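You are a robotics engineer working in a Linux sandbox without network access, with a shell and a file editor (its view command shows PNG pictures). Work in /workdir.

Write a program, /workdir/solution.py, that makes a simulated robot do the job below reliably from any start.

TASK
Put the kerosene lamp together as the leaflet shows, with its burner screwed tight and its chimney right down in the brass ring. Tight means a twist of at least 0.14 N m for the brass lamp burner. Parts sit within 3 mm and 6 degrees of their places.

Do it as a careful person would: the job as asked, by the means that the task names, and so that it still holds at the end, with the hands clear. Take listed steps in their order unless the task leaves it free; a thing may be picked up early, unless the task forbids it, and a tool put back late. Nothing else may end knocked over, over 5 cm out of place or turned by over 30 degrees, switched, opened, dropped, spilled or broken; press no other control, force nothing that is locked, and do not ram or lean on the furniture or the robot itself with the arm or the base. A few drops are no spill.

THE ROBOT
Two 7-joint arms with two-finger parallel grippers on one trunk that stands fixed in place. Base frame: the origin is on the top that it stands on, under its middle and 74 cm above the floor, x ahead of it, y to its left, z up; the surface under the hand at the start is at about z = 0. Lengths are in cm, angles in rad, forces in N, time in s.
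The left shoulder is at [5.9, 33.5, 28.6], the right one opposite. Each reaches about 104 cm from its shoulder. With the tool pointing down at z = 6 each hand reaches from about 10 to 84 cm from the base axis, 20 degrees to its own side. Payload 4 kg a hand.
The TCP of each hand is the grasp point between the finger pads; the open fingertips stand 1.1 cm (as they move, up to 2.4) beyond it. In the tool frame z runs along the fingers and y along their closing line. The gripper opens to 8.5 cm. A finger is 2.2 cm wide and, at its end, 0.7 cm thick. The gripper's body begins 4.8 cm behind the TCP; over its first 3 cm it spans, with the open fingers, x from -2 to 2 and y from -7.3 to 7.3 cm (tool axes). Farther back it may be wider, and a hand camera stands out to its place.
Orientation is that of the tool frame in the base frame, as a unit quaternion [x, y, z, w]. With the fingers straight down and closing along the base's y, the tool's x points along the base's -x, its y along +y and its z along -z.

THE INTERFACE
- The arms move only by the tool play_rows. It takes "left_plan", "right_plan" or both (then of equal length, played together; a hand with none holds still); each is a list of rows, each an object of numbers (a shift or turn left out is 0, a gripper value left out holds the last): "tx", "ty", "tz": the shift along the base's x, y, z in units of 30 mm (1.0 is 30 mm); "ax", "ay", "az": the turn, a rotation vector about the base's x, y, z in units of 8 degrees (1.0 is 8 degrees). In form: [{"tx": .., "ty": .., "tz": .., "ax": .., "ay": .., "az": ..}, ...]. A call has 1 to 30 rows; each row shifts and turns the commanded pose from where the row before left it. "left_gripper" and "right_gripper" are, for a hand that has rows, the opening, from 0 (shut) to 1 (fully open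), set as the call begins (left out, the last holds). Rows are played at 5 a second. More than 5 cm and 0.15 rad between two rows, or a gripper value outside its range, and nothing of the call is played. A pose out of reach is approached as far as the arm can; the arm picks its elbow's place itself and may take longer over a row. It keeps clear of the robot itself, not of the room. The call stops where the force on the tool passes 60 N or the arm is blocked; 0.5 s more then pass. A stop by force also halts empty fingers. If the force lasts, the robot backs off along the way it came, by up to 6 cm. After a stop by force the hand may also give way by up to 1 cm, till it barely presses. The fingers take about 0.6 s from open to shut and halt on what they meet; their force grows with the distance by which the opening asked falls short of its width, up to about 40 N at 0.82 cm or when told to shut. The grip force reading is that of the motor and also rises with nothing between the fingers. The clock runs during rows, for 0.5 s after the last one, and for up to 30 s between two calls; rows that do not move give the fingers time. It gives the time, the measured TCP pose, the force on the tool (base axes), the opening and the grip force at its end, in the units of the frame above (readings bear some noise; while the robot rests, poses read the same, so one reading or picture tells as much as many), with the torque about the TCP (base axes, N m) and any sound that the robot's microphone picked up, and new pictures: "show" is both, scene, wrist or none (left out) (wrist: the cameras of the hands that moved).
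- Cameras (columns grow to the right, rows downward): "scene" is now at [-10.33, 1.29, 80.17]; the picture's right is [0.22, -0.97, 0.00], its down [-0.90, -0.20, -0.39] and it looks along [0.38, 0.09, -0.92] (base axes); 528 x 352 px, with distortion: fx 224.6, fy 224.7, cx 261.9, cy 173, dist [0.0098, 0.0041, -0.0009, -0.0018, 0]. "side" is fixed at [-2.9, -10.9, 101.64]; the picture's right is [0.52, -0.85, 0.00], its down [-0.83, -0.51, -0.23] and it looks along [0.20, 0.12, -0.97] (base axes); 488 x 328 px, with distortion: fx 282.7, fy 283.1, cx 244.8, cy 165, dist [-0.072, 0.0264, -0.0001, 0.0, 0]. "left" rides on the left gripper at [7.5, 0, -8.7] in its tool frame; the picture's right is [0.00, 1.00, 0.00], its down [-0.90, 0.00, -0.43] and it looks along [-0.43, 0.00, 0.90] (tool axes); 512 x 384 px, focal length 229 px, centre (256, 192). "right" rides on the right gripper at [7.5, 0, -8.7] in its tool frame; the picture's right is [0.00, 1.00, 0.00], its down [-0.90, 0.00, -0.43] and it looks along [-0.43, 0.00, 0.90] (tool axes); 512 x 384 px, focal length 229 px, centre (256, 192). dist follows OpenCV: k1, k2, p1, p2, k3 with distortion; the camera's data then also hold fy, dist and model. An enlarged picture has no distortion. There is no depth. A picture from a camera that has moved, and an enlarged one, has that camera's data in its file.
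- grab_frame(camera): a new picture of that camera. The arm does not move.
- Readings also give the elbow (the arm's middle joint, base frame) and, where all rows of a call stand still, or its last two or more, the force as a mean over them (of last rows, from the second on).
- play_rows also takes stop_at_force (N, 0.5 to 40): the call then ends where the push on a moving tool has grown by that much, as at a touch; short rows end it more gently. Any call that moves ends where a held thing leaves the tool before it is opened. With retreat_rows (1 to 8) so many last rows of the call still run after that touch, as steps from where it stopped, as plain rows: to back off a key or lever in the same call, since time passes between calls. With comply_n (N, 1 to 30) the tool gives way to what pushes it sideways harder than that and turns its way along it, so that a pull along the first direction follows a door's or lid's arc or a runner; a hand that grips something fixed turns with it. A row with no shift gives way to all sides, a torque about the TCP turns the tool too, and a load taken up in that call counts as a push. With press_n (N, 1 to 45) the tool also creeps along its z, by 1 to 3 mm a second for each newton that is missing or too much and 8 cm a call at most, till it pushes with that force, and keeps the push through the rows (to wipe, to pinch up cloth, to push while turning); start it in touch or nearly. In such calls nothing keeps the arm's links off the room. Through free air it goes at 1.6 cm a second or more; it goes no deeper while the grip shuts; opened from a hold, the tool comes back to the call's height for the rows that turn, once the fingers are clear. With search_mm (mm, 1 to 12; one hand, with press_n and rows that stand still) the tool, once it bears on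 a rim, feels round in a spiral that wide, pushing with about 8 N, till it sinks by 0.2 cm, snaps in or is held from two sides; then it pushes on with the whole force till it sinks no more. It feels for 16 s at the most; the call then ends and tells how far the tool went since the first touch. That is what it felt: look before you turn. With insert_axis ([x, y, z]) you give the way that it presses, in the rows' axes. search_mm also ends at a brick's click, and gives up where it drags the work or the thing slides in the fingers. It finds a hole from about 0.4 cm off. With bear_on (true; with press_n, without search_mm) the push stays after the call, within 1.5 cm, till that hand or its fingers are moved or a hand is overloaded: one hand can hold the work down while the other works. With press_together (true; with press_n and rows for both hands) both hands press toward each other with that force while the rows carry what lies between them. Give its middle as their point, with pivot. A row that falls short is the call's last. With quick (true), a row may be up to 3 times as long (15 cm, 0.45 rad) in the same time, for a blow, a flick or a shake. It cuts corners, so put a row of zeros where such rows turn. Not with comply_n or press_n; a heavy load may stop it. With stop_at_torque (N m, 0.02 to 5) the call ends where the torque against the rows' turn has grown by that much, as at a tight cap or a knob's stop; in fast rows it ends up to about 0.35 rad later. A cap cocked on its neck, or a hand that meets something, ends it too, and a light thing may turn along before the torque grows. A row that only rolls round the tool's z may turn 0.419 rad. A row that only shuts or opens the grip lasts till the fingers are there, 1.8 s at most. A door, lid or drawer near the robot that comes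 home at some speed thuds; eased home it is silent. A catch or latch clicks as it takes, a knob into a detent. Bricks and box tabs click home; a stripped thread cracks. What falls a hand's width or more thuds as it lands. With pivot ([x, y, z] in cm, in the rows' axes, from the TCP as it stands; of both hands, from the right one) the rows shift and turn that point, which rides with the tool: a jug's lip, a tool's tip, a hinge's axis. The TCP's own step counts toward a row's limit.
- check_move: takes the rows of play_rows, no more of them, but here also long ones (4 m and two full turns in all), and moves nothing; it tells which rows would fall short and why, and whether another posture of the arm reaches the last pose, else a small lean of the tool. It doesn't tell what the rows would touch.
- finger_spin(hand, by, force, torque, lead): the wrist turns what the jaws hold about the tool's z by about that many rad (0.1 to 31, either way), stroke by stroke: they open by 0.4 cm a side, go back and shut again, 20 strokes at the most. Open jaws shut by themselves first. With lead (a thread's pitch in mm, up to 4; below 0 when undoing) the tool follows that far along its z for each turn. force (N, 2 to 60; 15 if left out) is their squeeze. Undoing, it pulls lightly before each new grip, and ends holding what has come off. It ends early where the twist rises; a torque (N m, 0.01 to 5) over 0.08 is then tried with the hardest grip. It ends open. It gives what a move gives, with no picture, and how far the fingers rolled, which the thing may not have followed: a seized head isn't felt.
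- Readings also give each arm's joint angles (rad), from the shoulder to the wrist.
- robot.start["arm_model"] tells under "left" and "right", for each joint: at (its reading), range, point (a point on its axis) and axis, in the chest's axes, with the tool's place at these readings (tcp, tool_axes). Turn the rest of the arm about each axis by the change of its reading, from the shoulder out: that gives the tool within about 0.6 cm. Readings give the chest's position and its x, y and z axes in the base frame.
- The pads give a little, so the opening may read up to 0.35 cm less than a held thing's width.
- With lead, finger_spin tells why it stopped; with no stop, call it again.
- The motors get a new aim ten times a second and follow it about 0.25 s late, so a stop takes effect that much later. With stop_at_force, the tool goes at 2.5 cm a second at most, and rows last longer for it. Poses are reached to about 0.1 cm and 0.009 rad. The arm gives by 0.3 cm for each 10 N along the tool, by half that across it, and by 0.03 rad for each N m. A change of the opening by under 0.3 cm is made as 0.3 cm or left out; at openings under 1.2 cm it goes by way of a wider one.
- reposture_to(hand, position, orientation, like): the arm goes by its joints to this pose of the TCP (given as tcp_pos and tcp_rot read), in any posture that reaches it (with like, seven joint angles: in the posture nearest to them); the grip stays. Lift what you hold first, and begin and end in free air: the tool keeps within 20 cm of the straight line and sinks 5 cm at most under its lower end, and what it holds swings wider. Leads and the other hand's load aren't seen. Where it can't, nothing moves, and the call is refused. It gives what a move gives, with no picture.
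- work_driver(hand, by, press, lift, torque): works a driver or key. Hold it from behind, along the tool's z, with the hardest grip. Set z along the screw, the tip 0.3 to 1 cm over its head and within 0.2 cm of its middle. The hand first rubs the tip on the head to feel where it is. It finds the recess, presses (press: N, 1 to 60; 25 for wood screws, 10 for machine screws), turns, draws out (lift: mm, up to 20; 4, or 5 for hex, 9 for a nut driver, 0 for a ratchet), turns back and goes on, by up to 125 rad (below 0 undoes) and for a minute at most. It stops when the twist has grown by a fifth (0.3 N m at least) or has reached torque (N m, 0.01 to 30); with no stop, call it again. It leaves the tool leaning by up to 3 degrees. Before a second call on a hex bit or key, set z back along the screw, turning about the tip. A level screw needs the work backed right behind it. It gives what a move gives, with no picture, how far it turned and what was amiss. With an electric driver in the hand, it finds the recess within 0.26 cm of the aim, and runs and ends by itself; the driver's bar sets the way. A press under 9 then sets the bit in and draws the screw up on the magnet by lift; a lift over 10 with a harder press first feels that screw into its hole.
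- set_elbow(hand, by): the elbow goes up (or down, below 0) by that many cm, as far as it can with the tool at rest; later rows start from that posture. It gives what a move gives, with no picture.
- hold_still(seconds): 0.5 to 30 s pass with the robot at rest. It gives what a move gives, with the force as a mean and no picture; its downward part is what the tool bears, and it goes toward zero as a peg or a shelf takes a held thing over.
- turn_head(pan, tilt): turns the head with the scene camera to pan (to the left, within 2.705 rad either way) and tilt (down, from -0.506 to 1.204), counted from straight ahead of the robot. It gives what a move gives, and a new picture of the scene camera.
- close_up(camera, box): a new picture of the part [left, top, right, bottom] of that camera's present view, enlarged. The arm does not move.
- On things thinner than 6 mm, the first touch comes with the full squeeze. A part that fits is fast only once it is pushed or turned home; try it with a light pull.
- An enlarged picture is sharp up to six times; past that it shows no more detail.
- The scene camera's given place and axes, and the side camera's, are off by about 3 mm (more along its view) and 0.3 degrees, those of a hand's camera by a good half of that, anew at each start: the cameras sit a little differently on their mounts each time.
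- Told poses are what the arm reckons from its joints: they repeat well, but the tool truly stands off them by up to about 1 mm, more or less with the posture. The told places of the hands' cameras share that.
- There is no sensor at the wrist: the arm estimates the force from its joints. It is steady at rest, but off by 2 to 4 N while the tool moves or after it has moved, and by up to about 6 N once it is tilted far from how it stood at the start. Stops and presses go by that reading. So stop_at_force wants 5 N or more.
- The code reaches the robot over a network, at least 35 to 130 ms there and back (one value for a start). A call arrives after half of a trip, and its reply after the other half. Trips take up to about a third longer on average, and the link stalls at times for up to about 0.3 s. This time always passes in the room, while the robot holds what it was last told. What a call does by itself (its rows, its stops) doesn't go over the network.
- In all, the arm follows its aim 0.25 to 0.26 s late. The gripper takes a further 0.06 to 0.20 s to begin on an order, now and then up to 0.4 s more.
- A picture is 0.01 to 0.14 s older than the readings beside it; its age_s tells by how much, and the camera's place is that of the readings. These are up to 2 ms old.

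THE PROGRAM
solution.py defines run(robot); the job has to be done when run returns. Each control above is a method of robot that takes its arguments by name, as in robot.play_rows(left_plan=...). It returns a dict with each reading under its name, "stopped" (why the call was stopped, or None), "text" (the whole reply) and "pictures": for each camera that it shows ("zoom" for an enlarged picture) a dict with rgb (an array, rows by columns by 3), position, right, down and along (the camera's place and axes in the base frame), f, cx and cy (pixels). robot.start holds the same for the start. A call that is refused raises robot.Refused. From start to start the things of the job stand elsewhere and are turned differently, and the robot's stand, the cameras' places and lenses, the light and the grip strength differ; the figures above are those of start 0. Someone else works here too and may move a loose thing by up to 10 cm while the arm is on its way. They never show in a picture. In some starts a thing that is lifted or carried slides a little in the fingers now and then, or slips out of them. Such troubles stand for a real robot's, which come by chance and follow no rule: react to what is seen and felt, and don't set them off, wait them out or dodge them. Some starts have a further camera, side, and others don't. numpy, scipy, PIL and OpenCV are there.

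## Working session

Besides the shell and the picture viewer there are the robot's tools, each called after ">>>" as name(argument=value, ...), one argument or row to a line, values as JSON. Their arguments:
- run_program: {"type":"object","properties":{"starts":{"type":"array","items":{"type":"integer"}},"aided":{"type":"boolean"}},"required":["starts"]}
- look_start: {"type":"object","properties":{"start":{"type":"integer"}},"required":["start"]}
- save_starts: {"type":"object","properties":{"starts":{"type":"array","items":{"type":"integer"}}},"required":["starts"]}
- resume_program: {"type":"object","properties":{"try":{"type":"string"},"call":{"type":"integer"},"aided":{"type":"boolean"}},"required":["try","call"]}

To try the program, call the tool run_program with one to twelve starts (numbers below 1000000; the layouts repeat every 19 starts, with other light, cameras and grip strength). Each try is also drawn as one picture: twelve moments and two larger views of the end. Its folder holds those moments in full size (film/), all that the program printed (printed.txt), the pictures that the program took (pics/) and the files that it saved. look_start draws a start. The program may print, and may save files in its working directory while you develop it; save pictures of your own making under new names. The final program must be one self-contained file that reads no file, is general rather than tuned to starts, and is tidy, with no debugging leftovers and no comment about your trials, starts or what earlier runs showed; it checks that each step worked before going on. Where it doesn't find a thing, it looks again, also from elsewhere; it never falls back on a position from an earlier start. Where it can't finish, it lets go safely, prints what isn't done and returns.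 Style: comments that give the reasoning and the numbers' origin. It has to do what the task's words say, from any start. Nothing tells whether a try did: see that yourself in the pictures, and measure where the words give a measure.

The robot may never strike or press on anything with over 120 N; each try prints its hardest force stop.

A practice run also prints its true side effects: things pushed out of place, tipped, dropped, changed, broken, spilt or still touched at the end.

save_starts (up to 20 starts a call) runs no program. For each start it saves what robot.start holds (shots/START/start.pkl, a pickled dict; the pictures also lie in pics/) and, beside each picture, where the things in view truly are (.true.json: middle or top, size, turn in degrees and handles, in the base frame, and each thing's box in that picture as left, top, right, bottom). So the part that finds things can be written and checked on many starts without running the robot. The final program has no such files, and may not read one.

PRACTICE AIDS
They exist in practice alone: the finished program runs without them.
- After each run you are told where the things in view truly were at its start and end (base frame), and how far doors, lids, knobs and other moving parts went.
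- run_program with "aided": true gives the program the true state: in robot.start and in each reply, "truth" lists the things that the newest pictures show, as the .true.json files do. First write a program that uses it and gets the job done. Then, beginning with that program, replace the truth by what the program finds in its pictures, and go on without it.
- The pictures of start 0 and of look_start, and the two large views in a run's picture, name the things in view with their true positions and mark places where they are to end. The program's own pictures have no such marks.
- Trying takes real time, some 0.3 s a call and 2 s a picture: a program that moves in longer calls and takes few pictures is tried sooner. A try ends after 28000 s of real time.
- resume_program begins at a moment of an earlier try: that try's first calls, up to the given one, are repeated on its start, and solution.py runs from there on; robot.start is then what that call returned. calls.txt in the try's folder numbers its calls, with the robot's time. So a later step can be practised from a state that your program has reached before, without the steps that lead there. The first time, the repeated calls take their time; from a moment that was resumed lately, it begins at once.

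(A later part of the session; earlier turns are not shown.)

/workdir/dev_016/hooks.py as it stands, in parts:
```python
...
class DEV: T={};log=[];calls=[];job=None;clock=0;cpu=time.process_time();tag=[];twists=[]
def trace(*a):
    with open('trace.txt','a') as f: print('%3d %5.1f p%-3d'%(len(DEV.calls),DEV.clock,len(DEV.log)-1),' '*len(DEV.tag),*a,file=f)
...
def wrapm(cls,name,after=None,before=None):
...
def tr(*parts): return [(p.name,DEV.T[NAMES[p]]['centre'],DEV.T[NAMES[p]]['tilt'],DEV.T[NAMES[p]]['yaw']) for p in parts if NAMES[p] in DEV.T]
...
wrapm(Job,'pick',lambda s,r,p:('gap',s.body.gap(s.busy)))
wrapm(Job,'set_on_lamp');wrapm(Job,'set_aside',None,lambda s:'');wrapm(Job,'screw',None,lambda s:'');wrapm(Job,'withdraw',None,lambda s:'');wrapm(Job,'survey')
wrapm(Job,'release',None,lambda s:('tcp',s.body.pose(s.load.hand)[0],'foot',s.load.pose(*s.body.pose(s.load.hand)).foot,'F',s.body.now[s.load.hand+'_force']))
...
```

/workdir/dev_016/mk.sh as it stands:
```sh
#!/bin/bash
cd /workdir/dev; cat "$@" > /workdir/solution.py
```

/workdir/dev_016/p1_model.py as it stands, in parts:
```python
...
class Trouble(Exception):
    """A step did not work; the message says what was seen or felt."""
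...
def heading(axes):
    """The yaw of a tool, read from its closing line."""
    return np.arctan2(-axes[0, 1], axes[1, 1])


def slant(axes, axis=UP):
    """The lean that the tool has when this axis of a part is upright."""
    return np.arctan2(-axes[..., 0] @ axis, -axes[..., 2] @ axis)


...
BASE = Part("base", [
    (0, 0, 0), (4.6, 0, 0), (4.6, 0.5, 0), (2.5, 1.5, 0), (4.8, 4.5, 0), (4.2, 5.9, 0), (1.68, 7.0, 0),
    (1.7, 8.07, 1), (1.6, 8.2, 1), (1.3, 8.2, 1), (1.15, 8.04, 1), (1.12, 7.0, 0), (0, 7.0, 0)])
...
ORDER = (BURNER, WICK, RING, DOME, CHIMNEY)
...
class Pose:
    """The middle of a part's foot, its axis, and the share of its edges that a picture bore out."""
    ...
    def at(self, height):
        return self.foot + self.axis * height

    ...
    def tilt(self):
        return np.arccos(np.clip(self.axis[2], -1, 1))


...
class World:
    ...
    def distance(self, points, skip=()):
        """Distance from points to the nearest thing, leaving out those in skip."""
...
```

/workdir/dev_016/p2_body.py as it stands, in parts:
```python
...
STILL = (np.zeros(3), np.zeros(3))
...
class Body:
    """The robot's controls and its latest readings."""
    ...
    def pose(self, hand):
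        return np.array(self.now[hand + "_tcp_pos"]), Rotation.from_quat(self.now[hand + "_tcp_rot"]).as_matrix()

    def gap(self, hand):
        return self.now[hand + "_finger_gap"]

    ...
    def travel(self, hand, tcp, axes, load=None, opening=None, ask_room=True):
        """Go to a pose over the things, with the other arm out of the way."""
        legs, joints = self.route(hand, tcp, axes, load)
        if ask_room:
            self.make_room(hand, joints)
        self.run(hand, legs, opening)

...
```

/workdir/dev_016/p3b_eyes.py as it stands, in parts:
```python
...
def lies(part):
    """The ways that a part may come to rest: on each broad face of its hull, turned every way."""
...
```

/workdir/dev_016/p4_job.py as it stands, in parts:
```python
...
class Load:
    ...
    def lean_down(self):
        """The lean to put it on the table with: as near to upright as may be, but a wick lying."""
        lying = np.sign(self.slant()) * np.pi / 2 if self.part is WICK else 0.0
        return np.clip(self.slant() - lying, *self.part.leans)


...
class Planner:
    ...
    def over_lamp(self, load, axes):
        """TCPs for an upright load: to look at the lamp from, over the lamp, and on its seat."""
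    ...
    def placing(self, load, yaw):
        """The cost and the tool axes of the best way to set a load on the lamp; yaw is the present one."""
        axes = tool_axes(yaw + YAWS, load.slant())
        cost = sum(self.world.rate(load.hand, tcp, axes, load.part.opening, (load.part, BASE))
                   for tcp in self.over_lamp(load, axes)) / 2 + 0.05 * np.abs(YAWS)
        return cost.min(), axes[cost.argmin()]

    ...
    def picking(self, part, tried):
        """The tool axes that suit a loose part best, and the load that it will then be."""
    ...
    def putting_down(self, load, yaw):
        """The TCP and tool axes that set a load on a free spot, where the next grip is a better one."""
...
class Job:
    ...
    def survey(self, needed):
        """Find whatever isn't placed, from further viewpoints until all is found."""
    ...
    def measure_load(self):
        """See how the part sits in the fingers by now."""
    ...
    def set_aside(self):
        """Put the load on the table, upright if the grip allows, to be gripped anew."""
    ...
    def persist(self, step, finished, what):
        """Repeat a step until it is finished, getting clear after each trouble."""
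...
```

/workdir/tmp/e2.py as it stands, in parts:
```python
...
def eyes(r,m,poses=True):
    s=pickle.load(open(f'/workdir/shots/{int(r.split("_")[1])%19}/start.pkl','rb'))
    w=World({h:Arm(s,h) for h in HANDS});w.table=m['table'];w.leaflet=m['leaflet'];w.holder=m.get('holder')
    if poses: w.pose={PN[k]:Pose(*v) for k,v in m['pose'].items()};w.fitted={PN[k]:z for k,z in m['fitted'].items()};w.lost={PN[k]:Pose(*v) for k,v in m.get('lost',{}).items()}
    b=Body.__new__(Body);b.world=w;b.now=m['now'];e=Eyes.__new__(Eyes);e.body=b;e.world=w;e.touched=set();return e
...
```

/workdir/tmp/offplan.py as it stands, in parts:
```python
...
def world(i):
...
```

```bash
cd /workdir && cat > dev/drops.py <<'E'

# ======== development only: let go of parts on purpose, to practise the recovery
import zlib
class DROP: rows=None;rng=None;done=set();parts=()
_play=Body.play
def play(self,hand,steps,opening=None,**o):
    job=DEV.job
    if DROP.rows is not None and job.load and opening is None and not o:
        if len(steps)>DROP.rows:
            k=DROP.rows;DROP.rows=None
            if k: _play(self,hand,steps[:k])
            trace('DROP',job.load.part.name,'at',job.load.pose(*self.pose(hand)).foot)
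            _play(self,hand,[(a/2,b/2) for a,b in steps[k:k+1]]*2,self.gap(hand)+1.0)
            _play(self,hand,[STILL],0)
            return 'stopped: the held thing left the tool'
        DROP.rows-=len(steps)
    return _play(self,hand,steps,opening,**o)
Body.play=play
_pick=Job.pick
def pick(self,part):
    if part in DROP.parts and part not in DROP.done:
        DROP.rows=int(DROP.rng.choice([3,4,5,6,9,11,13]));DROP.done.add(part)
    return _pick(self,part)
Job.pick=pick
_init=Job.__init__
def init(self,robot):
    DEV.job=self;_init(self,robot)
    DROP.rng=np.random.default_rng(zlib.crc32(repr(robot.start['right_joint angles']+list(robot.start['pictures']['scene']['position'])).encode())+SEED)
    DROP.parts=[ORDER[i] for i in sorted(DROP.rng.choice(POOL,NDROP,replace=False))];print('drops',[p.name for p in DROP.parts])
Job.__init__=init
def quick_do(self):
    self.persist(self.prepare, lambda: self.world.leaflet is not None, "room")
    ok=set()
    def step(part):
        self.survey((BASE,part))
        if self.load is None: self.pick(part)
        if not self.load.for_lamp: return self.set_aside()
        load=self.load;cost,axes=self.planner.placing(load,heading(self.body.pose(load.hand)[1]))
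        self.body.travel(load.hand,self.planner.over_lamp(load,axes)[0],axes,part)
        good=self.measure_load();tilt=np.degrees(self.load.pose(*self.body.pose(load.hand)).tilt())
        trace('RESULT',part.name,good,tilt,tr(part))
        if not good or tilt>8: self.load.for_lamp=False;raise Trouble('bad hold')
        ok.add(part);print('recovered',part.name,'t',DEV.clock);self.set_aside()
    for part in DROP.parts:
        self.tried=[]
        try: self.persist(lambda:step(part),lambda:part in ok,part.name)
        except Trouble as e:
            print(e)
            if self.load: self.set_aside()
            self.world.fitted.setdefault(part,0) if 0 else None
if QUICK: Job.do=quick_do
E
echo "SEED=0;POOL=[0,1,2,3,4];NDROP=2;QUICK=True;ATTEMPTS=7" > dev/cfg.py
python - <<'E'
f='/workdir/dev/hooks.py';s=open(f).read()
s=s.replace("wrapm(Job,'set_on_lamp');","wrapm(Planner,'putting_down',lambda s,r,l,y:(r[0],'yaw %.2f lean %.2f'%(heading(r[1]),slant(r[1])),'slant %.2f'%l.slant()))\nwrapm(Job,'set_on_lamp');")
s=s.replace("wrapm(Job,'set_aside',None,lambda s:'')","wrapm(Job,'set_aside',lambda s,r:tr(*[p for p in s.eyes.touched if p not in s.world.fitted]),lambda s:'')")
open(f,'w').write(s)
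E
cat > tmp/offlie.py <<'E'
from offplan import *
rng=np.random.default_rng(0)
from collections import Counter
for p in ORDER:
    L=list(lies(p));u={}
    for q in L:u.setdefault(round(q.axis[2],2),[]).append(q)
    for k,v in u.items():
        C=Counter()
        for i in range(19):
            w,P=world(i);q=v[rng.integers(len(v))]
            for _ in range(100):
                xy=w.pose[p].foot*[1,1,0]+np.r_[rng.normal(0,5,2),0];old=w.pose.pop(p)
                ps=Pose(q.foot+xy-q.axis*[1,1,0]*p.height/2,q.axis)
                good=w.distance(np.array([ps.at(0),ps.at(p.height/2),ps.at(p.height)])).min()>p.radius
                w.pose[p]=old
                if good:break
            w.pose[p]=ps
            try:
                ax,l=P.picking(p,[]);r='lean%+.1f'%slant(ax)
                if not l.for_lamp:
                    w.pose.pop(p);P.putting_down(l,heading(ax));r+='>%.1f'%abs(l.slant()-l.lean_down())
            except Trouble as e:r=str(e)[:12]
            C[r]+=1
        print(p.name,k,dict(C))
E
dev/mk.sh p1_model.py p2_body.py p3a_fit.py p3b_eyes.py p4_job.py; cd tmp; time python offlie.py
```

```text
burner -0.05 {'lean+0.5>1.5': 1, 'lean+0.0>0.4': 2, 'lean+0.1>0.3': 2, 'lean+0.5>0.0': 3, 'lean-0.3>0.7': 2, 'lean-0.6>0.4': 1, 'no hand can ': 6, 'lean+0.2>1.1': 1, 'lean+0.1>1.0': 1}
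burner -0.43 {'no hand can ': 7, 'lean+0.7>0.1': 5, 'lean+0.2>1.5': 1, 'lean+0.6>0.3': 1, 'lean+0.1>1.4': 2, 'lean+0.0>0.8': 1, 'lean+0.3>0.5': 1, 'lean+0.3>1.6': 1}
burner -1.0 {'no hand can ': 2, 'lean+0.7>1.3': 14, 'lean+0.3>1.6': 2, 'lean+0.4>1.5': 1}
burner 1.0 {'lean+0.1': 6, 'lean+0.0': 3, 'lean-0.2': 3, 'lean+0.3': 2, 'no hand can ': 1, 'lean+0.2': 2, 'lean+0.6': 1, 'lean+0.5': 1}
burner 0.72 {'lean+0.0>0.0': 2, 'lean-0.3': 3, 'no hand can ': 7, 'lean+0.1>0.0': 1, 'lean+0.5': 1, 'lean+0.2>0.3': 1, 'lean+0.3': 1, 'lean+0.1>0.2': 1, 'lean-0.8': 1, 'lean-0.5': 1}
wick 0.05 {'no hand can ': 11, 'lean+0.7>1.6': 1, 'lean+0.3>1.6': 2, 'lean+0.7': 4, 'lean+0.5>1.6': 1}
ring -1.0 {'lean+0.7>1.3': 16, 'lean+0.3>1.6': 1, 'lean+0.2>1.8': 1, 'no hand can ': 1}
ring 1.0 {'lean+0.0': 14, 'lean+0.2': 2, 'lean+0.1': 1, 'lean-0.1': 1, 'lean-0.2': 1}
ring 0.07 {'lean+0.3>0.0': 9, 'no hand can ': 2, 'lean+0.0>0.3': 1, 'lean-0.2>0.5': 2, 'lean+0.1>0.2': 1, 'lean-0.5>0.8': 1, 'lean+0.5>0.0': 1, 'lean-0.1>0.4': 1, 'lean-0.3>0.6': 1}
dome -1.0 {'lean+0.7>1.3': 18, 'lean+0.5>1.5': 1}
dome 1.0 {'lean+0.0': 15, 'lean+0.1': 2, 'lean+0.2': 2}
dome 0.0 {'no hand can ': 5, 'lean+0.2>0.2': 3, 'lean+0.5>0.0': 6, 'lean+0.6>0.0': 1, 'lean-0.6>0.9': 1, 'lean+0.3>0.1': 2, 'lean-1.0>0.0': 1}
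chimney -0.19 {'lean+0.7>0.0': 1, 'lean+0.3>0.0': 15, 'lean-0.1>0.5': 1, 'lean+0.7>1.2': 1, 'lean+0.3>0.9': 1}
chimney -1.0 {'lean+0.7>1.0': 19}
chimney 1.0 {'lean+0.0': 12, 'lean+0.2': 3, 'lean+0.1': 2, 'lean+0.3': 1, 'lean+0.5': 1}
chimney 0.19 {'lean+0.0>0.2': 1, 'lean+0.7>0.0': 1, 'lean+0.0>0.0': 11, 'lean+0.2>0.4': 1, 'lean-0.2>0.0': 2, 'lean+0.1>0.0': 3}
real	2m5.335s
user	2m3.396s
sys	0m1.814s
```

```bash
cd /workdir && echo "SEED=0;POOL=[0,1,2,3,4];NDROP=2;QUICK=True;ATTEMPTS=6" > dev/cfg.py && dev/mk.sh p1_model.py p2_body.py p3a_fit.py p3b_eyes.py p4_job.py hooks.py cfg.py drops.py && python -c "import solution"
```

```text
(no output)
```

>>> run_program(
  starts=[0,1,2,3,4,5,6,7,8,9,10,12],
  aided=true,
)

```text
start 0: the program ran to its end; ended at 137 s after 85 calls; force stops 0; side effects: none; picture: runs/017_start0/film.png
truly, at the start (base frame, cm): green lamp base middle [21.5, 14.2, 4.1], turned -50.0 degrees; lamp wick middle [21.9, 30.0, 4.4], turned -98.0 degrees; brass chimney ring middle [18.8, -3.0, 1.0], turned -40.0 degrees; steel flame dome middle [0.7, 24.2, 1.6], turned -175.0 degrees; glass lamp chimney middle [16.2, -22.7, 7.0], turned 48.0 degrees; brass lamp burner middle [22.7, 36.0, 4.4], turned -98.0 degrees; leaflet middle [48.2, 8.0, 13.3], turned -86.0 degrees; wooden parts holder middle [22.3, 33.0, 1.5], turned -98.0 degrees
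truly, at the end (base frame, cm): green lamp base middle [21.5, 14.2, 4.1], turned -50.0 degrees; lamp wick middle [21.9, 30.0, 4.4], turned -98.0 degrees; brass chimney ring middle [27.8, -5.5, 1.0], turned -23.0 degrees; steel flame dome middle [0.7, 24.2, 1.6], turned -175.0 degrees; glass lamp chimney middle [17.7, -18.7, 7.0], turned 46.0 degrees; brass lamp burner middle [22.7, 36.0, 4.4], turned -98.0 degrees; leaflet middle [48.2, 8.0, 13.3], turned -86.0 degrees; wooden parts holder middle [22.3, 33.0, 1.5], turned -98.0 degrees
drops ['ring', 'chimney']
ring: the left hand stopped on its way: stopped: the held thing left the tool
recovered ring t 61.4
chimney: the left hand stopped on its way: stopped: the held thing left the tool
recovered chimney t 120.2
Not done: burner, wick, ring, dome, chimney
twists [] t 137.2 cpu 6

start 1: the program ran to its end; ended at 1105 s after 1612 calls; force stops 0; side effects: none; picture: runs/017_start1/film.png
truly, at the start (base frame, cm): green lamp base middle [21.0, 1.5, 4.1], turned 149.0 degrees; lamp wick middle [18.0, 21.5, 4.4], turned -96.0 degrees; brass chimney ring middle [30.5, -23.7, 1.0], turned 39.0 degrees; steel flame dome middle [25.0, -10.0, 1.6], turned 116.0 degrees; glass lamp chimney middle [23.3, -43.9, 7.0], turned 11.0 degrees; brass lamp burner middle [18.6, 27.5, 4.4], turned -96.0 degrees; leaflet middle [44.6, 6.5, 13.3], turned -94.0 degrees
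truly, at the end (base frame, cm): green lamp base middle [21.0, 1.5, 4.1], turned 149.0 degrees; lamp wick middle [13.8, 21.4, 2.6], turned -103.0 degrees; brass chimney ring middle [30.5, -23.7, 1.0], turned 39.0 degrees; steel flame dome middle [46.5, -26.7, 1.6], turned 109.0 degrees; glass lamp chimney middle [23.3, -43.9, 7.0], turned 11.0 degrees; brass lamp burner middle [18.6, 27.5, 4.4], turned -96.0 degrees
drops ['wick', 'dome']
wick: the right hand stopped on its way: stopped: the held thing left the tool
wick: the wick is nowhere to be seen
wick: the wick is nowhere to be seen
wick: the wick is nowhere to be seen
wick: the wick is nowhere to be seen
wick: the wick is nowhere to be seen
giving up on the wick
dome: the left hand stopped on its way: stopped: the held thing left the tool
recovered dome t 1081.5
Not done: burner, wick, ring, dome, chimney
twists [] t 1104.7 cpu 654

start 2: the program ran to its end; ended at 115 s after 98 calls; force stops 0; side effects: none; picture: runs/017_start2/film.png
truly, at the start (base frame, cm): green lamp base middle [17.3, 14.7, 4.1], turned 147.0 degrees; lamp wick middle [29.3, 35.0, 4.4], turned -70.0 degrees; brass chimney ring middle [19.2, 0.5, 1.0], turned 30.0 degrees; steel flame dome middle [36.2, 51.3, 1.6], turned -122.0 degrees; glass lamp chimney middle [25.8, -23.3, 7.0], turned -174.0 degrees; brass lamp burner middle [27.3, 40.6, 4.4], turned -70.0 degrees; leaflet middle [45.2, 14.4, 13.3], turned -91.0 degrees; wooden parts holder middle [28.3, 37.8, 1.5], turned -70.0 degrees
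truly, at the end (base frame, cm): green lamp base middle [17.3, 14.7, 4.1], turned 147.0 degrees; lamp wick middle [22.6, 21.3, 3.8], turned -89.0 degrees; brass chimney ring middle [19.2, 0.5, 1.0], turned 30.0 degrees; steel flame dome middle [49.6, 61.7, 1.5], turned -138.0 degrees; glass lamp chimney middle [25.8, -23.3, 7.0], turned -174.0 degrees; brass lamp burner middle [27.3, 40.6, 4.4], turned -70.0 degrees; leaflet middle [45.2, 14.4, 13.3], turned -91.0 degrees; wooden parts holder middle [28.3, 37.8, 1.5], turned -70.0 degrees
drops ['wick', 'dome']
wick: the left hand stopped on its way: stopped: the held thing left the tool
wick: no hand can get at the wick
wick: no hand can get at the wick
wick: no hand can get at the wick
wick: no hand can get at the wick
wick: no hand can get at the wick
giving up on the wick
dome: the left hand stopped on its way: stopped: the held thing left the tool
dome: no hand can get at the dome
dome: no hand can get at the dome
dome: no hand can get at the dome
dome: no hand can get at the dome
giving up on the dome
Not done: burner, wick, ring, dome, chimney
twists [] t 114.8 cpu 20

start 3: the program ran to its end; ended at 248 s after 179 calls; force stops 0; side effects: none; picture: runs/017_start3/film.png
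truly, at the start (base frame, cm): green lamp base middle [20.8, -1.9, 4.1], turned 7.0 degrees; lamp wick middle [17.3, 22.3, 4.4], turned -90.0 degrees; brass chimney ring middle [41.1, -14.2, 1.0], turned 57.0 degrees; steel flame dome middle [8.5, -2.8, 1.6], turned 65.0 degrees; glass lamp chimney middle [17.9, -18.4, 7.0], turned 70.0 degrees; brass lamp burner middle [17.2, 28.3, 4.4], turned -90.0 degrees; leaflet middle [41.3, 14.7, 13.3], turned -95.0 degrees
truly, at the end (base frame, cm): green lamp base middle [20.8, -1.9, 4.1], turned 7.0 degrees; lamp wick middle [56.7, -17.6, 0.6], turned 16.0 degrees; brass chimney ring middle [37.5, -17.7, 1.0], turned 71.0 degrees; steel flame dome middle [8.5, -2.8, 1.6], turned 65.0 degrees; glass lamp chimney middle [17.9, -18.4, 7.0], turned 70.0 degrees; brass lamp burner middle [17.2, 28.3, 4.4], turned -90.0 degrees; leaflet middle [41.3, 14.7, 13.3], turned -95.0 degrees
drops ['wick', 'ring']
wick: the right hand stopped on its way: stopped: the held thing left the tool
recovered wick t 140.7
ring: the ring isn't where it was
ring: the left hand stopped on its way: stopped: the held thing left the tool
recovered ring t 231.9
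Not done: burner, wick, ring, dome, chimney
twists [] t 248.4 cpu 36

start 4: the program ran to its end; ended at 275 s after 263 calls; force stops 0; side effects: none; picture: runs/017_start4/film.png
truly, at the start (base frame, cm): green lamp base middle [22.1, 9.8, 4.1], turned 38.0 degrees; lamp wick middle [21.5, 28.6, 4.4], turned -119.0 degrees; brass chimney ring middle [19.7, -11.8, 1.0], turned 111.0 degrees; steel flame dome middle [38.1, 28.4, 1.6], turned 124.0 degrees; glass lamp chimney middle [28.9, -25.4, 7.0], turned -49.0 degrees; brass lamp burner middle [24.4, 33.8, 4.4], turned -119.0 degrees; leaflet middle [53.6, 16.4, 13.3], turned -88.0 degrees; wooden parts holder middle [23.0, 31.2, 1.5], turned -119.0 degrees
truly, at the end (base frame, cm): green lamp base middle [22.1, 9.8, 4.1], turned 38.0 degrees; lamp wick middle [21.5, 28.6, 4.4], turned -119.0 degrees; brass chimney ring middle [19.7, -11.8, 1.0], turned 111.0 degrees; steel flame dome middle [45.3, 48.2, 1.6], turned 161.0 degrees; glass lamp chimney middle [34.9, -13.5, 7.0], turned 177.0 degrees; brass lamp burner middle [24.4, 33.8, 4.4], turned -119.0 degrees
drops ['dome', 'chimney']
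dome: the dome isn't where it was
dome: the left hand stopped on its way: stopped: the held thing left the tool
dome: no hand can get at the dome
dome: no hand can get at the dome
dome: no hand can get at the dome
dome: no hand can get at the dome
giving up on the dome
chimney: the right hand stopped on its way: stopped: the held thing left the tool
recovered chimney t 256.9
Not done: burner, wick, ring, dome, chimney
twists [] t 274.5 cpu 79

start 5: the program ran to its end; ended at 185 s after 102 calls; force stops 0; side effects: none; picture: runs/017_start5/film.png
truly, at the start (base frame, cm): green lamp base middle [22.3, -10.5, 4.1], turned -68.0 degrees; lamp wick middle [22.2, 24.3, 4.4], turned -109.0 degrees; brass chimney ring middle [25.9, -28.5, 1.0], turned 25.0 degrees; steel flame dome middle [34.9, 2.9, 1.6], turned 154.0 degrees; glass lamp chimney middle [37.4, -30.6, 7.0], turned 106.0 degrees; brass lamp burner middle [24.2, 29.9, 4.4], turned -109.0 degrees; leaflet middle [50.8, -1.7, 13.3], turned -94.0 degrees
truly, at the end (base frame, cm): green lamp base middle [22.3, -10.5, 4.1], turned -68.0 degrees; lamp wick middle [22.3, 24.3, 4.4], turned -109.0 degrees; brass chimney ring middle [47.0, 32.9, 1.0], turned 26.0 degrees; steel flame dome middle [34.9, 2.9, 1.6], turned 154.0 degrees; glass lamp chimney middle [37.4, -30.6, 7.0], turned 106.0 degrees; brass lamp burner middle [15.2, 7.0, 2.1], turned -107.0 degrees; wooden parts holder middle [23.2, 27.1, 1.5], turned -109.0 degrees
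drops ['burner', 'ring']
burner: the right hand stopped on its way: stopped: the held thing left the tool
recovered burner t 93.2
ring: the left hand stopped on its way: stopped: the held thing left the tool
recovered ring t 165.4
Not done: burner, wick, ring, dome, chimney
twists [] t 184.8 cpu 18

start 6: the program ran to its end; ended at 413 s after 470 calls; force stops 0; side effects: none; picture: runs/017_start6/film.png
truly, at the start (base frame, cm): green lamp base middle [13.4, 12.4, 4.1], turned -111.0 degrees; lamp wick middle [26.5, 31.9, 4.4], turned -101.0 degrees; brass chimney ring middle [26.5, -10.4, 1.0], turned -73.0 degrees; steel flame dome middle [26.3, 21.9, 1.6], turned -173.0 degrees; glass lamp chimney middle [22.3, -28.1, 7.0], turned -144.0 degrees; brass lamp burner middle [27.7, 37.7, 4.4], turned -101.0 degrees; leaflet middle [47.3, 12.1, 13.3], turned -91.0 degrees
truly, at the end (base frame, cm): green lamp base middle [13.4, 12.4, 4.1], turned -111.0 degrees; lamp wick middle [26.6, 31.8, 4.4], turned -102.0 degrees; brass chimney ring middle [26.5, -10.4, 1.0], turned -73.0 degrees; steel flame dome middle [28.6, 11.7, 1.6], turned -164.0 degrees; glass lamp chimney middle [22.3, -28.1, 7.0], turned -144.0 degrees; brass lamp burner middle [27.9, 37.6, 4.4], turned -114.0 degrees; leaflet middle [47.3, 12.1, 13.3], turned -91.0 degrees; wooden parts holder middle [27.2, 34.7, 1.5], turned -102.0 degrees
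drops ['burner', 'dome']
burner: the left hand stopped on its way: stopped: the held thing left the tool
burner: no hand can get at the burner
burner: no hand can get at the burner
burner: no hand can get at the burner
burner: no hand can get at the burner
burner: no hand can get at the burner
giving up on the burner
dome: the right hand stopped on its way: stopped: the held thing left the tool
dome: the dome isn't where it was
dome: the dome lies differently than it seemed
dome: the dome isn't where it was
dome: the dome isn't where it was
dome: the dome isn't where it was
giving up on the dome
Not done: burner, wick, ring, dome, chimney
twists [] t 413.1 cpu 148

start 7: the program ran to its end; ended at 144 s after 101 calls; force stops 0; side effects: none; picture: runs/017_start7/film.png
truly, at the start (base frame, cm): green lamp base middle [27.9, 24.8, 4.1], turned 50.0 degrees; lamp wick middle [36.1, 40.2, 4.4], turned -97.0 degrees; brass chimney ring middle [7.2, -14.2, 1.0], turned 77.0 degrees; steel flame dome middle [18.6, 12.1, 1.6], turned 126.0 degrees; glass lamp chimney middle [28.7, -23.9, 7.0], turned 118.0 degrees; brass lamp burner middle [36.8, 46.1, 4.4], turned -97.0 degrees; leaflet middle [51.4, 10.2, 13.3], turned -102.0 degrees; wooden parts holder middle [36.5, 43.2, 1.5], turned -97.0 degrees
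truly, at the end (base frame, cm): green lamp base middle [27.9, 24.8, 4.1], turned 50.0 degrees; lamp wick middle [36.2, 40.2, 4.4], turned -97.0 degrees; brass chimney ring middle [7.2, -14.2, 1.0], turned 77.0 degrees; steel flame dome middle [18.6, 12.1, 1.6], turned 126.0 degrees; glass lamp chimney middle [23.3, -2.4, 7.0], turned 118.0 degrees; brass lamp burner middle [42.1, 35.3, 2.1], turned -76.0 degrees; wooden parts holder middle [36.5, 43.2, 1.5], turned -97.0 degrees
drops ['burner', 'chimney']
burner: the left hand stopped on its way: stopped: the held thing left the tool
burner: the burner lies differently than it seemed
burner: the burner lies differently than it seemed
burner: the burner lies differently than it seemed
burner: the burner isn't where it was
burner: the burner lies differently than it seemed
giving up on the burner
chimney: the left hand stopped on its way: stopped: the held thing left the tool
recovered chimney t 129.6
Not done: burner, wick, ring, dome, chimney
twists [] t 143.6 cpu 26

start 8: the program ran to its end; ended at 149 s after 88 calls; force stops 0; side effects: none; picture: runs/017_start8/film.png
truly, at the start (base frame, cm): green lamp base middle [15.8, -11.8, 4.1], turned 137.0 degrees; lamp wick middle [9.8, 10.1, 4.4], turned -102.0 degrees; brass chimney ring middle [34.0, -26.1, 1.0], turned 148.0 degrees; steel flame dome middle [35.9, 2.1, 1.6], turned 156.0 degrees; glass lamp chimney middle [34.0, -43.9, 7.0], turned 31.0 degrees; brass lamp burner middle [11.0, 16.0, 4.4], turned -102.0 degrees; leaflet middle [53.2, -14.6, 13.3], turned -95.0 degrees
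truly, at the end (base frame, cm): green lamp base middle [15.8, -11.8, 4.1], turned 137.0 degrees; lamp wick middle [9.8, 10.1, 4.4], turned -102.0 degrees; brass chimney ring middle [29.6, -27.6, 1.0], turned 154.0 degrees; steel flame dome middle [35.9, 2.1, 1.6], turned 156.0 degrees; glass lamp chimney middle [27.4, 22.1, 7.0], turned 30.0 degrees; brass lamp burner middle [11.0, 16.0, 4.4], turned -102.0 degrees; leaflet middle [53.2, -14.6, 13.3], turned -95.0 degrees
drops ['ring', 'chimney']
ring: the left hand stopped on its way: stopped: the held thing left the tool
recovered ring t 76.2
chimney: the right hand stopped on its way: stopped: the held thing left the tool
recovered chimney t 125.2
Not done: burner, wick, ring, dome, chimney
twists [] t 148.6 cpu 7

start 9: the program ran to its end; ended at 268 s after 144 calls; force stops 0; side effects: none; picture: runs/017_start9/film.png
truly, at the start (base frame, cm): green lamp base middle [21.5, -12.0, 4.1], turned -62.0 degrees; lamp wick middle [28.8, 25.5, 4.4], turned -70.0 degrees; brass chimney ring middle [21.7, -27.3, 1.0], turned -38.0 degrees; steel flame dome middle [24.7, 5.9, 1.6], turned -154.0 degrees; glass lamp chimney middle [22.4, -44.6, 7.0], turned 148.0 degrees; brass lamp burner middle [26.8, 31.1, 4.4], turned -70.0 degrees; leaflet middle [44.5, -13.4, 13.3], turned -92.0 degrees
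truly, at the end (base frame, cm): green lamp base middle [21.5, -12.0, 4.1], turned -62.0 degrees; lamp wick middle [28.8, 25.5, 4.4], turned -70.0 degrees; brass chimney ring middle [9.5, 13.9, 1.0], turned 9.0 degrees; steel flame dome middle [24.7, 5.9, 1.6], turned -154.0 degrees; glass lamp chimney middle [22.4, -44.6, 7.0], turned 148.0 degrees; brass lamp burner middle [31.7, 15.4, 2.1], turned -46.0 degrees; leaflet middle [44.5, -13.4, 13.3], turned -92.0 degrees; wooden parts holder middle [27.8, 28.3, 1.5], turned -70.0 degrees
drops ['burner', 'ring']
burner: the right hand stopped on its way: stopped: the held thing left the tool
burner: the burner lies differently than it seemed
burner: the burner lies differently than it seemed
burner: the burner lies differently than it seemed
burner: the burner isn't where it was
burner: the burner lies differently than it seemed
giving up on the burner
ring: the left hand stopped on its way: stopped: the held thing left the tool
recovered ring t 250.1
Not done: burner, wick, ring, dome, chimney
twists [] t 268.3 cpu 31

start 10: the program ran to its end; ended at 184 s after 122 calls; force stops 0; side effects: none; picture: runs/017_start10/film.png
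truly, at the start (base frame, cm): green lamp base middle [16.7, -19.5, 4.1], turned 2.0 degrees; lamp wick middle [7.5, 12.2, 4.4], turned -93.0 degrees; brass chimney ring middle [26.9, -5.7, 1.0], turned 146.0 degrees; steel flame dome middle [11.8, -5.8, 1.6], turned -114.0 degrees; glass lamp chimney middle [32.0, -33.5, 7.0], turned -179.0 degrees; brass lamp burner middle [7.8, 18.2, 4.4], turned -93.0 degrees; leaflet middle [47.5, -0.9, 13.3], turned -80.0 degrees
truly, at the end (base frame, cm): green lamp base middle [16.7, -19.5, 4.1], turned 2.0 degrees; lamp wick middle [53.4, -56.1, 0.6], turned 169.0 degrees; brass chimney ring middle [26.9, -5.7, 1.0], turned 146.0 degrees; steel flame dome middle [11.8, -5.8, 1.6], turned -114.0 degrees; glass lamp chimney middle [32.0, -33.5, 7.0], turned -179.0 degrees; brass lamp burner middle [8.8, 26.0, 1.8], turned 48.0 degrees
drops ['burner', 'wick']
burner: the right hand stopped on its way: stopped: the held thing left the tool
burner: the burner lies differently than it seemed
burner: no hand can get at the burner
burner: no hand can get at the burner
burner: no hand can get at the burner
burner: no hand can get at the burner
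giving up on the burner
wick: the right hand stopped on its way: stopped: the held thing left the tool
recovered wick t 162.7
Not done: burner, wick, ring, dome, chimney
twists [] t 183.5 cpu 41

start 12: the program ran to its end; ended at 140 s after 93 calls; force stops 0; side effects: none; picture: runs/017_start12/film.png
truly, at the start (base frame, cm): green lamp base middle [16.6, 8.7, 4.1], turned 22.0 degrees; lamp wick middle [18.9, 35.2, 4.4], turned -125.0 degrees; brass chimney ring middle [20.4, -5.7, 1.0], turned 39.0 degrees; steel flame dome middle [30.8, 38.9, 1.6], turned -116.0 degrees; glass lamp chimney middle [15.4, -19.0, 7.0], turned 21.0 degrees; brass lamp burner middle [22.3, 40.2, 4.4], turned -125.0 degrees; leaflet middle [50.5, 9.3, 13.3], turned -82.0 degrees
truly, at the end (base frame, cm): green lamp base middle [16.6, 8.7, 4.1], turned 22.0 degrees; lamp wick middle [18.9, 35.2, 4.4], turned -125.0 degrees; brass chimney ring middle [31.8, -9.3, 1.0], turned 45.0 degrees; steel flame dome middle [27.4, -22.1, 1.6], turned -153.0 degrees; glass lamp chimney middle [15.4, -19.0, 7.0], turned 21.0 degrees; brass lamp burner middle [22.3, 40.2, 4.4], turned -125.0 degrees; leaflet middle [50.5, 9.3, 13.3], turned -82.0 degrees
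drops ['ring', 'dome']
ring: the left hand stopped on its way: stopped: the held thing left the tool
recovered ring t 64.3
dome: the dome isn't where it was
dome: the left hand stopped on its way: stopped: the held thing left the tool
recovered dome t 116.9
Not done: burner, wick, ring, dome, chimney
twists [] t 139.9 cpu 8
```

```bash
cd /workdir && for s in 7 9 10 6; do echo "=== $s"; grep -A32 "DROP burner" runs/017_start$s/trace.txt | grep -v "withdraw\|stopped" | cut -c1-190 | head -24; done
```

```text
=== 7
 31  41.2 p15   DROP burner at [33.81 29.03 15.49]
 35  46.3 p15    park ('left', np.float64(0.0))
 37  50.1 p16    examine -> scene burner 0.63 foot [31.83 27.2   1.18] tilt 111.8 ERR [-8.68 -7.06 -1.68] ttilt 0 guess 0.00
 43  50.1 p22    tiles -> ('scene', 6)
 44  50.1 p23    examine -> scene burner 0.67 foot [42.42 34.62 -0.12] tilt 1.1 ERR [ 0.29 -0.69 -0.17] ttilt 0 guess 0.71
 45  50.1 p24    examine -> scene burner 0.66 foot [42.39 34.58 -0.07] tilt 1.1 ERR [ 0.25 -0.71 -0.12] ttilt 0 guess 0.63
 46  50.1 p25    examine -> scene burner 0.67 foot [42.35 34.56 -0.04] tilt 1.0 ERR [ 0.21 -0.75 -0.09] ttilt 0 guess 0.62
 47  50.1 p26    examine -> scene burner 0.50 foot [32.69 39.8   5.79] tilt 115.7 ERR [-11.25   4.72   2.8 ] ttilt 0 guess 0.53
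 47  50.1 p26    picking -> ('burner', 'left', 'yaw -3.14 lean 0.00', True)
 49  62.1 p27     examine -> left burner 0.78 foot [42.15 35.05  2.28] tilt 171.1 ERR [-0.26 -0.18 -1.85] ttilt 0 guess 0.67
 49  62.1 p27     TROUBLE in confirm the burner lies differently than it seemed
 50  64.0 p27    picking -> ('burner', 'left', 'yaw -1.05 lean 0.30', False)
 52  69.7 p28     examine -> left burner 0.71 foot [42.18 35.24  0.14] tilt 0.0 ERR [ 0.08 -0.06  0.09] ttilt 0 guess 0.78
 52  69.7 p28     TROUBLE in confirm the burner lies differently than it seemed
 53  71.6 p28    picking -> ('burner', 'left', 'yaw -0.52 lean 0.00', True)
 55  73.9 p29     examine -> left burner 0.73 foot [42.28 35.16  1.59] tilt 173.0 ERR [ 0.41 -0.23 -2.54] ttilt 0 guess 0.71
 55  73.9 p29     TROUBLE in confirm the burner lies differently than it seemed
 56  75.8 p29    picking -> ('burner', 'left', 'yaw -2.88 lean 0.55', False)
 58  82.1 p30     examine -> left burner 0.68 foot [41.82 35.05  2.36] tilt 179.2 ERR [-0.25 -0.25 -1.79] ttilt 0 guess 0.73
 60  84.4 p31     examine -> left burner 0.38 foot [41.76 35.01  2.58] tilt 179.2 ERR [-0.32 -0.27 -1.57] ttilt 0 guess 0.68
 60  84.4 p31     TROUBLE in confirm the burner isn't where it was
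 61  87.2 p31    park ('left', np.float64(0.0))
 63  89.4 p32    examine -> scene burner 0.67 foot [42.42 34.59 -0.11] tilt 1.0 ERR [ 0.28 -0.71 -0.16] ttilt 0 guess 0.68
 69  89.4 p38    tiles -> ('scene', 6)
=== 9
 33  51.1 p15   DROP burner at [31.12 17.4  15.6 ]
 37  56.4 p15    park ('right', np.float64(-0.0))
 40  64.2 p16    examine -> scene burner 0.65 foot [31.83 15.57  0.28] tilt 1.1 ERR [0.1  0.14 0.23] ttilt 0 guess 0.00
 46  64.2 p22    tiles -> ('scene', 6)
 47  64.2 p23    examine -> scene burner 0.63 foot [31.78 15.55  0.33] tilt 0.7 ERR [0.07 0.13 0.28] ttilt 0 guess 0.85
 48  64.2 p24    examine -> scene burner 0.66 foot [31.82 15.58  0.24] tilt 1.1 ERR [0.09 0.15 0.19] ttilt 0 guess 0.65
 49  64.2 p25    examine -> scene burner 0.36 foot [23.87 29.22  5.61] tilt 118.2 ERR [-9.53 13.22  2.54] ttilt 0 guess 0.55
 50  64.2 p26    examine -> scene burner 0.38 foot [28.37 23.7   5.74] tilt 117.8 ERR [-5.04  7.7   2.69] ttilt 0 guess 0.50
 50  64.2 p26    picking -> ('burner', 'left', 'yaw 1.83 lean 0.00', True)
 52  83.3 p27     examine -> left burner 0.76 foot [31.82 15.51  2.47] tilt 170.6 ERR [ 0.01  0.43 -1.65] ttilt 0 guess 0.66
 52  83.3 p27     TROUBLE in confirm the burner lies differently than it seemed
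 53  85.3 p27    picking -> ('burner', 'left', 'yaw -2.88 lean 0.68', False)
 55  90.3 p28     examine -> left burner 0.80 foot [31.45 15.61  0.26] tilt 0.4 ERR [-0.24  0.21  0.21] ttilt 0 guess 0.76
 55  90.3 p28     TROUBLE in confirm the burner lies differently than it seemed
 56  92.3 p28    picking -> ('burner', 'right', 'yaw -0.52 lean 0.00', True)
 60 104.0 p29     examine -> right burner 0.88 foot [31.8  15.32  2.  ] tilt 179.6 ERR [ 0.1  -0.07 -2.15] ttilt 0 guess 0.80
 60 104.0 p29     TROUBLE in confirm the burner lies differently than it seemed
 61 106.1 p29    picking -> ('burner', 'left', 'yaw 1.57 lean 0.68', False)
 65 119.0 p30     examine -> left burner 0.56 foot [31.87 15.92  2.33] tilt 180.0 ERR [ 0.17  0.52 -1.82] ttilt 0 guess 0.88
 67 121.5 p31     examine -> left burner 0.36 foot [31.94 15.68  2.76] tilt 178.1 ERR [ 0.17  0.26 -1.39] ttilt 0 guess 0.56
 67 121.5 p31     TROUBLE in confirm the burner isn't where it was
 68 124.6 p31    park ('left', np.float64(0.0))
 70 129.4 p32    examine -> scene burner 0.76 foot [32.38 15.77  1.82] tilt 179.2 ERR [ 0.7   0.39 -2.33] ttilt 0 guess 0.56
 71 129.4 p33    examine -> scene wick 0.50 foot [29.23 25.7   0.6 ] tilt 1.0 ERR [ 0.36  0.2  -0.  ] ttilt 0 guess 0.49
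=== 10
 38  52.8 p21    DROP burner at [ 7.79 18.26 12.23]
 42  58.3 p21    park ('right', np.float64(-0.0))
 45  69.2 p22    examine -> scene burner 0.24 foot [ 7.79 18.24  0.04] tilt 2.0 ERR [-1.08 -7.78  0.29] ttilt 90 guess 0.00
 57  69.2 p34    tiles -> ('scene', 12)
 58  69.2 p35    examine -> scene burner 0.48 foot [10.24 24.58  1.72] tilt 88.2 ERR [-0.12 -0.09 -0.01] ttilt 90 guess 0.46
 59  69.2 p36    examine -> scene burner 0.25 foot [ 9.08 18.72  0.48] tilt 34.0 ERR [-0.8  -7.66  0.38] ttilt 90 guess 0.41
 60  69.2 p37    examine -> scene burner 0.41 foot [ 5.67 10.91  5.33] tilt 99.4 ERR [ -5.15 -15.12   3.2 ] ttilt 90 guess 0.38
 61  69.2 p38    examine -> scene burner 0.38 foot [65.61 25.2   1.72] tilt 89.1 ERR [56.34  1.19 -0.05] ttilt 90 guess 0.37
 62  69.2 p39    examine -> right burner 0.36 foot [ 8.53 17.27  2.6 ] tilt 122.2 ERR [-1.36 -7.38 -0.29] ttilt 90 guess 0.00
 68  69.2 p45    tiles -> ('right', 6)
 69  69.2 p46    examine -> right burner 0.34 foot [ 8.42 17.4   2.48] tilt 122.3 ERR [-1.48 -7.26 -0.42] ttilt 90 guess 0.47
 70  69.2 p47    examine -> right burner 0.63 foot [ 9.07 25.69  1.82] tilt 124.6 ERR [-0.51  1.19 -1.15] ttilt 90 guess 0.47
 71  69.2 p48    examine -> right burner 0.34 foot [ 8.34 17.52  2.38] tilt 122.2 ERR [-1.55 -7.13 -0.52] ttilt 90 guess 0.47
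 72  69.2 p49    examine -> right burner 0.39 foot [-8.34 -6.4   2.12] tilt 115.9 ERR [-17.17 -34.24  -0.58] ttilt 90 guess 0.46
 72  69.2 p49    picking -> ('burner', 'left', 'yaw 2.05 lean 0.68', False)
 74 103.7 p50     examine -> left burner 0.52 foot [10.33 24.47  1.83] tilt 88.1 ERR [-0.01 -0.17  0.1 ] ttilt 90 guess 0.63
 74 103.7 p50     TROUBLE in confirm the burner lies differently than it seemed
 75 105.8 p50     TROUBLE in picking no hand can get at the burner
 75 105.8 p50     TROUBLE in picking no hand can get at the burner
 75 105.8 p50     TROUBLE in picking no hand can get at the burner
 75 105.8 p50     TROUBLE in picking no hand can get at the burner
 75 105.8 p50    picking -> ('wick', 'right', 'yaw -2.09 lean 0.09', True)
 78 117.5 p51     examine -> right wick 0.64 foot [ 7.39 12.21  0.58] tilt 0.2 ERR [-0.1  -0.   -0.02] ttilt 0 guess 0.65
 80 119.1 p52     examine -> right wick 0.64 foot [ 7.44 12.24  0.66] tilt 0.1 ERR [-0.05  0.04  0.06] ttilt 0 guess 0.64
=== 6
 31  41.4 p16    DROP burner at [27.74 37.85 14.54]
 35  46.5 p16    park ('left', np.float64(0.0))
 37  49.8 p17    examine -> scene burner 0.64 foot [27.76 37.75  2.72] tilt 0.6 ERR [-0.14  0.13  0.37] ttilt 0 guess 0.00
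 43  49.8 p23    tiles -> ('scene', 6)
 44  49.8 p24    examine -> scene burner 0.65 foot [28.35 38.36  4.11] tilt 174.3 ERR [ 0.35  0.59 -2.33] ttilt 0 guess 0.66
 45  49.8 p25    examine -> scene burner 0.65 foot [27.8  37.76  2.68] tilt 0.4 ERR [-0.11  0.15  0.33] ttilt 0 guess 0.62
 46  49.8 p26    examine -> scene burner 0.64 foot [28.45 38.43  3.96] tilt 173.6 ERR [ 0.41  0.65 -2.48] ttilt 0 guess 0.60
 47  49.8 p27    examine -> scene burner 0.47 foot [25.97 30.07  2.9 ] tilt 115.5 ERR [-2.31 -9.34 -2.38] ttilt 0 guess 0.47
 47  49.8 p27     TROUBLE in picking no hand can get at the burner
 47  49.8 p27     TROUBLE in picking no hand can get at the burner
 47  49.8 p27     TROUBLE in picking no hand can get at the burner
 47  49.8 p27     TROUBLE in picking no hand can get at the burner
 47  49.8 p27     TROUBLE in picking no hand can get at the burner
 47  49.8 p27    picking -> ('dome', 'right', 'yaw -2.36 lean 0.00', True)
 50  71.3 p28     examine -> right dome 0.66 foot [26.49 21.78 -0.05] tilt 0.0 ERR [ 0.19 -0.12 -0.05] ttilt 0 guess 0.73
 52  73.3 p29     examine -> right dome 0.64 foot [26.44 21.83 -0.01] tilt 0.0 ERR [ 0.14 -0.07 -0.01] ttilt 0 guess 0.66
 55  78.9 p29    DROP dome at [26.39 21.9  14.76]
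 59  83.8 p29    park ('right', np.float64(-0.0))
 61  90.3 p30    examine -> scene dome 0.21 foot [24.77 24.45  1.6 ] tilt 88.3 ERR [-2.23 12.71  0.05] ttilt 99 guess 0.00
 67  90.3 p36    tiles -> ('scene', 6)
 68  90.3 p37    examine -> scene dome 0.39 foot [28.63 10.62  1.55] tilt 90.0 ERR [-0.39  0.47 -0.05] ttilt 99 guess 0.55
 69  90.3 p38    examine -> scene dome 0.53 foot [ 68.94 -11.68   1.61] tilt 87.2 ERR [ 40.19 -24.97   0.08] ttilt 99 guess 0.52
 70  90.3 p39    examine -> scene dome 0.44 foot [ 7.75 54.41  1.48] tilt 81.5 ERR [-19.28  42.52   0.12] ttilt 99 guess 0.51
 71  90.3 p40    examine -> scene dome 0.39 foot [  8.16 -57.41   1.65] tilt 93.5 ERR [-18.96 -68.51  -0.05] ttilt 99 guess 0.50
```

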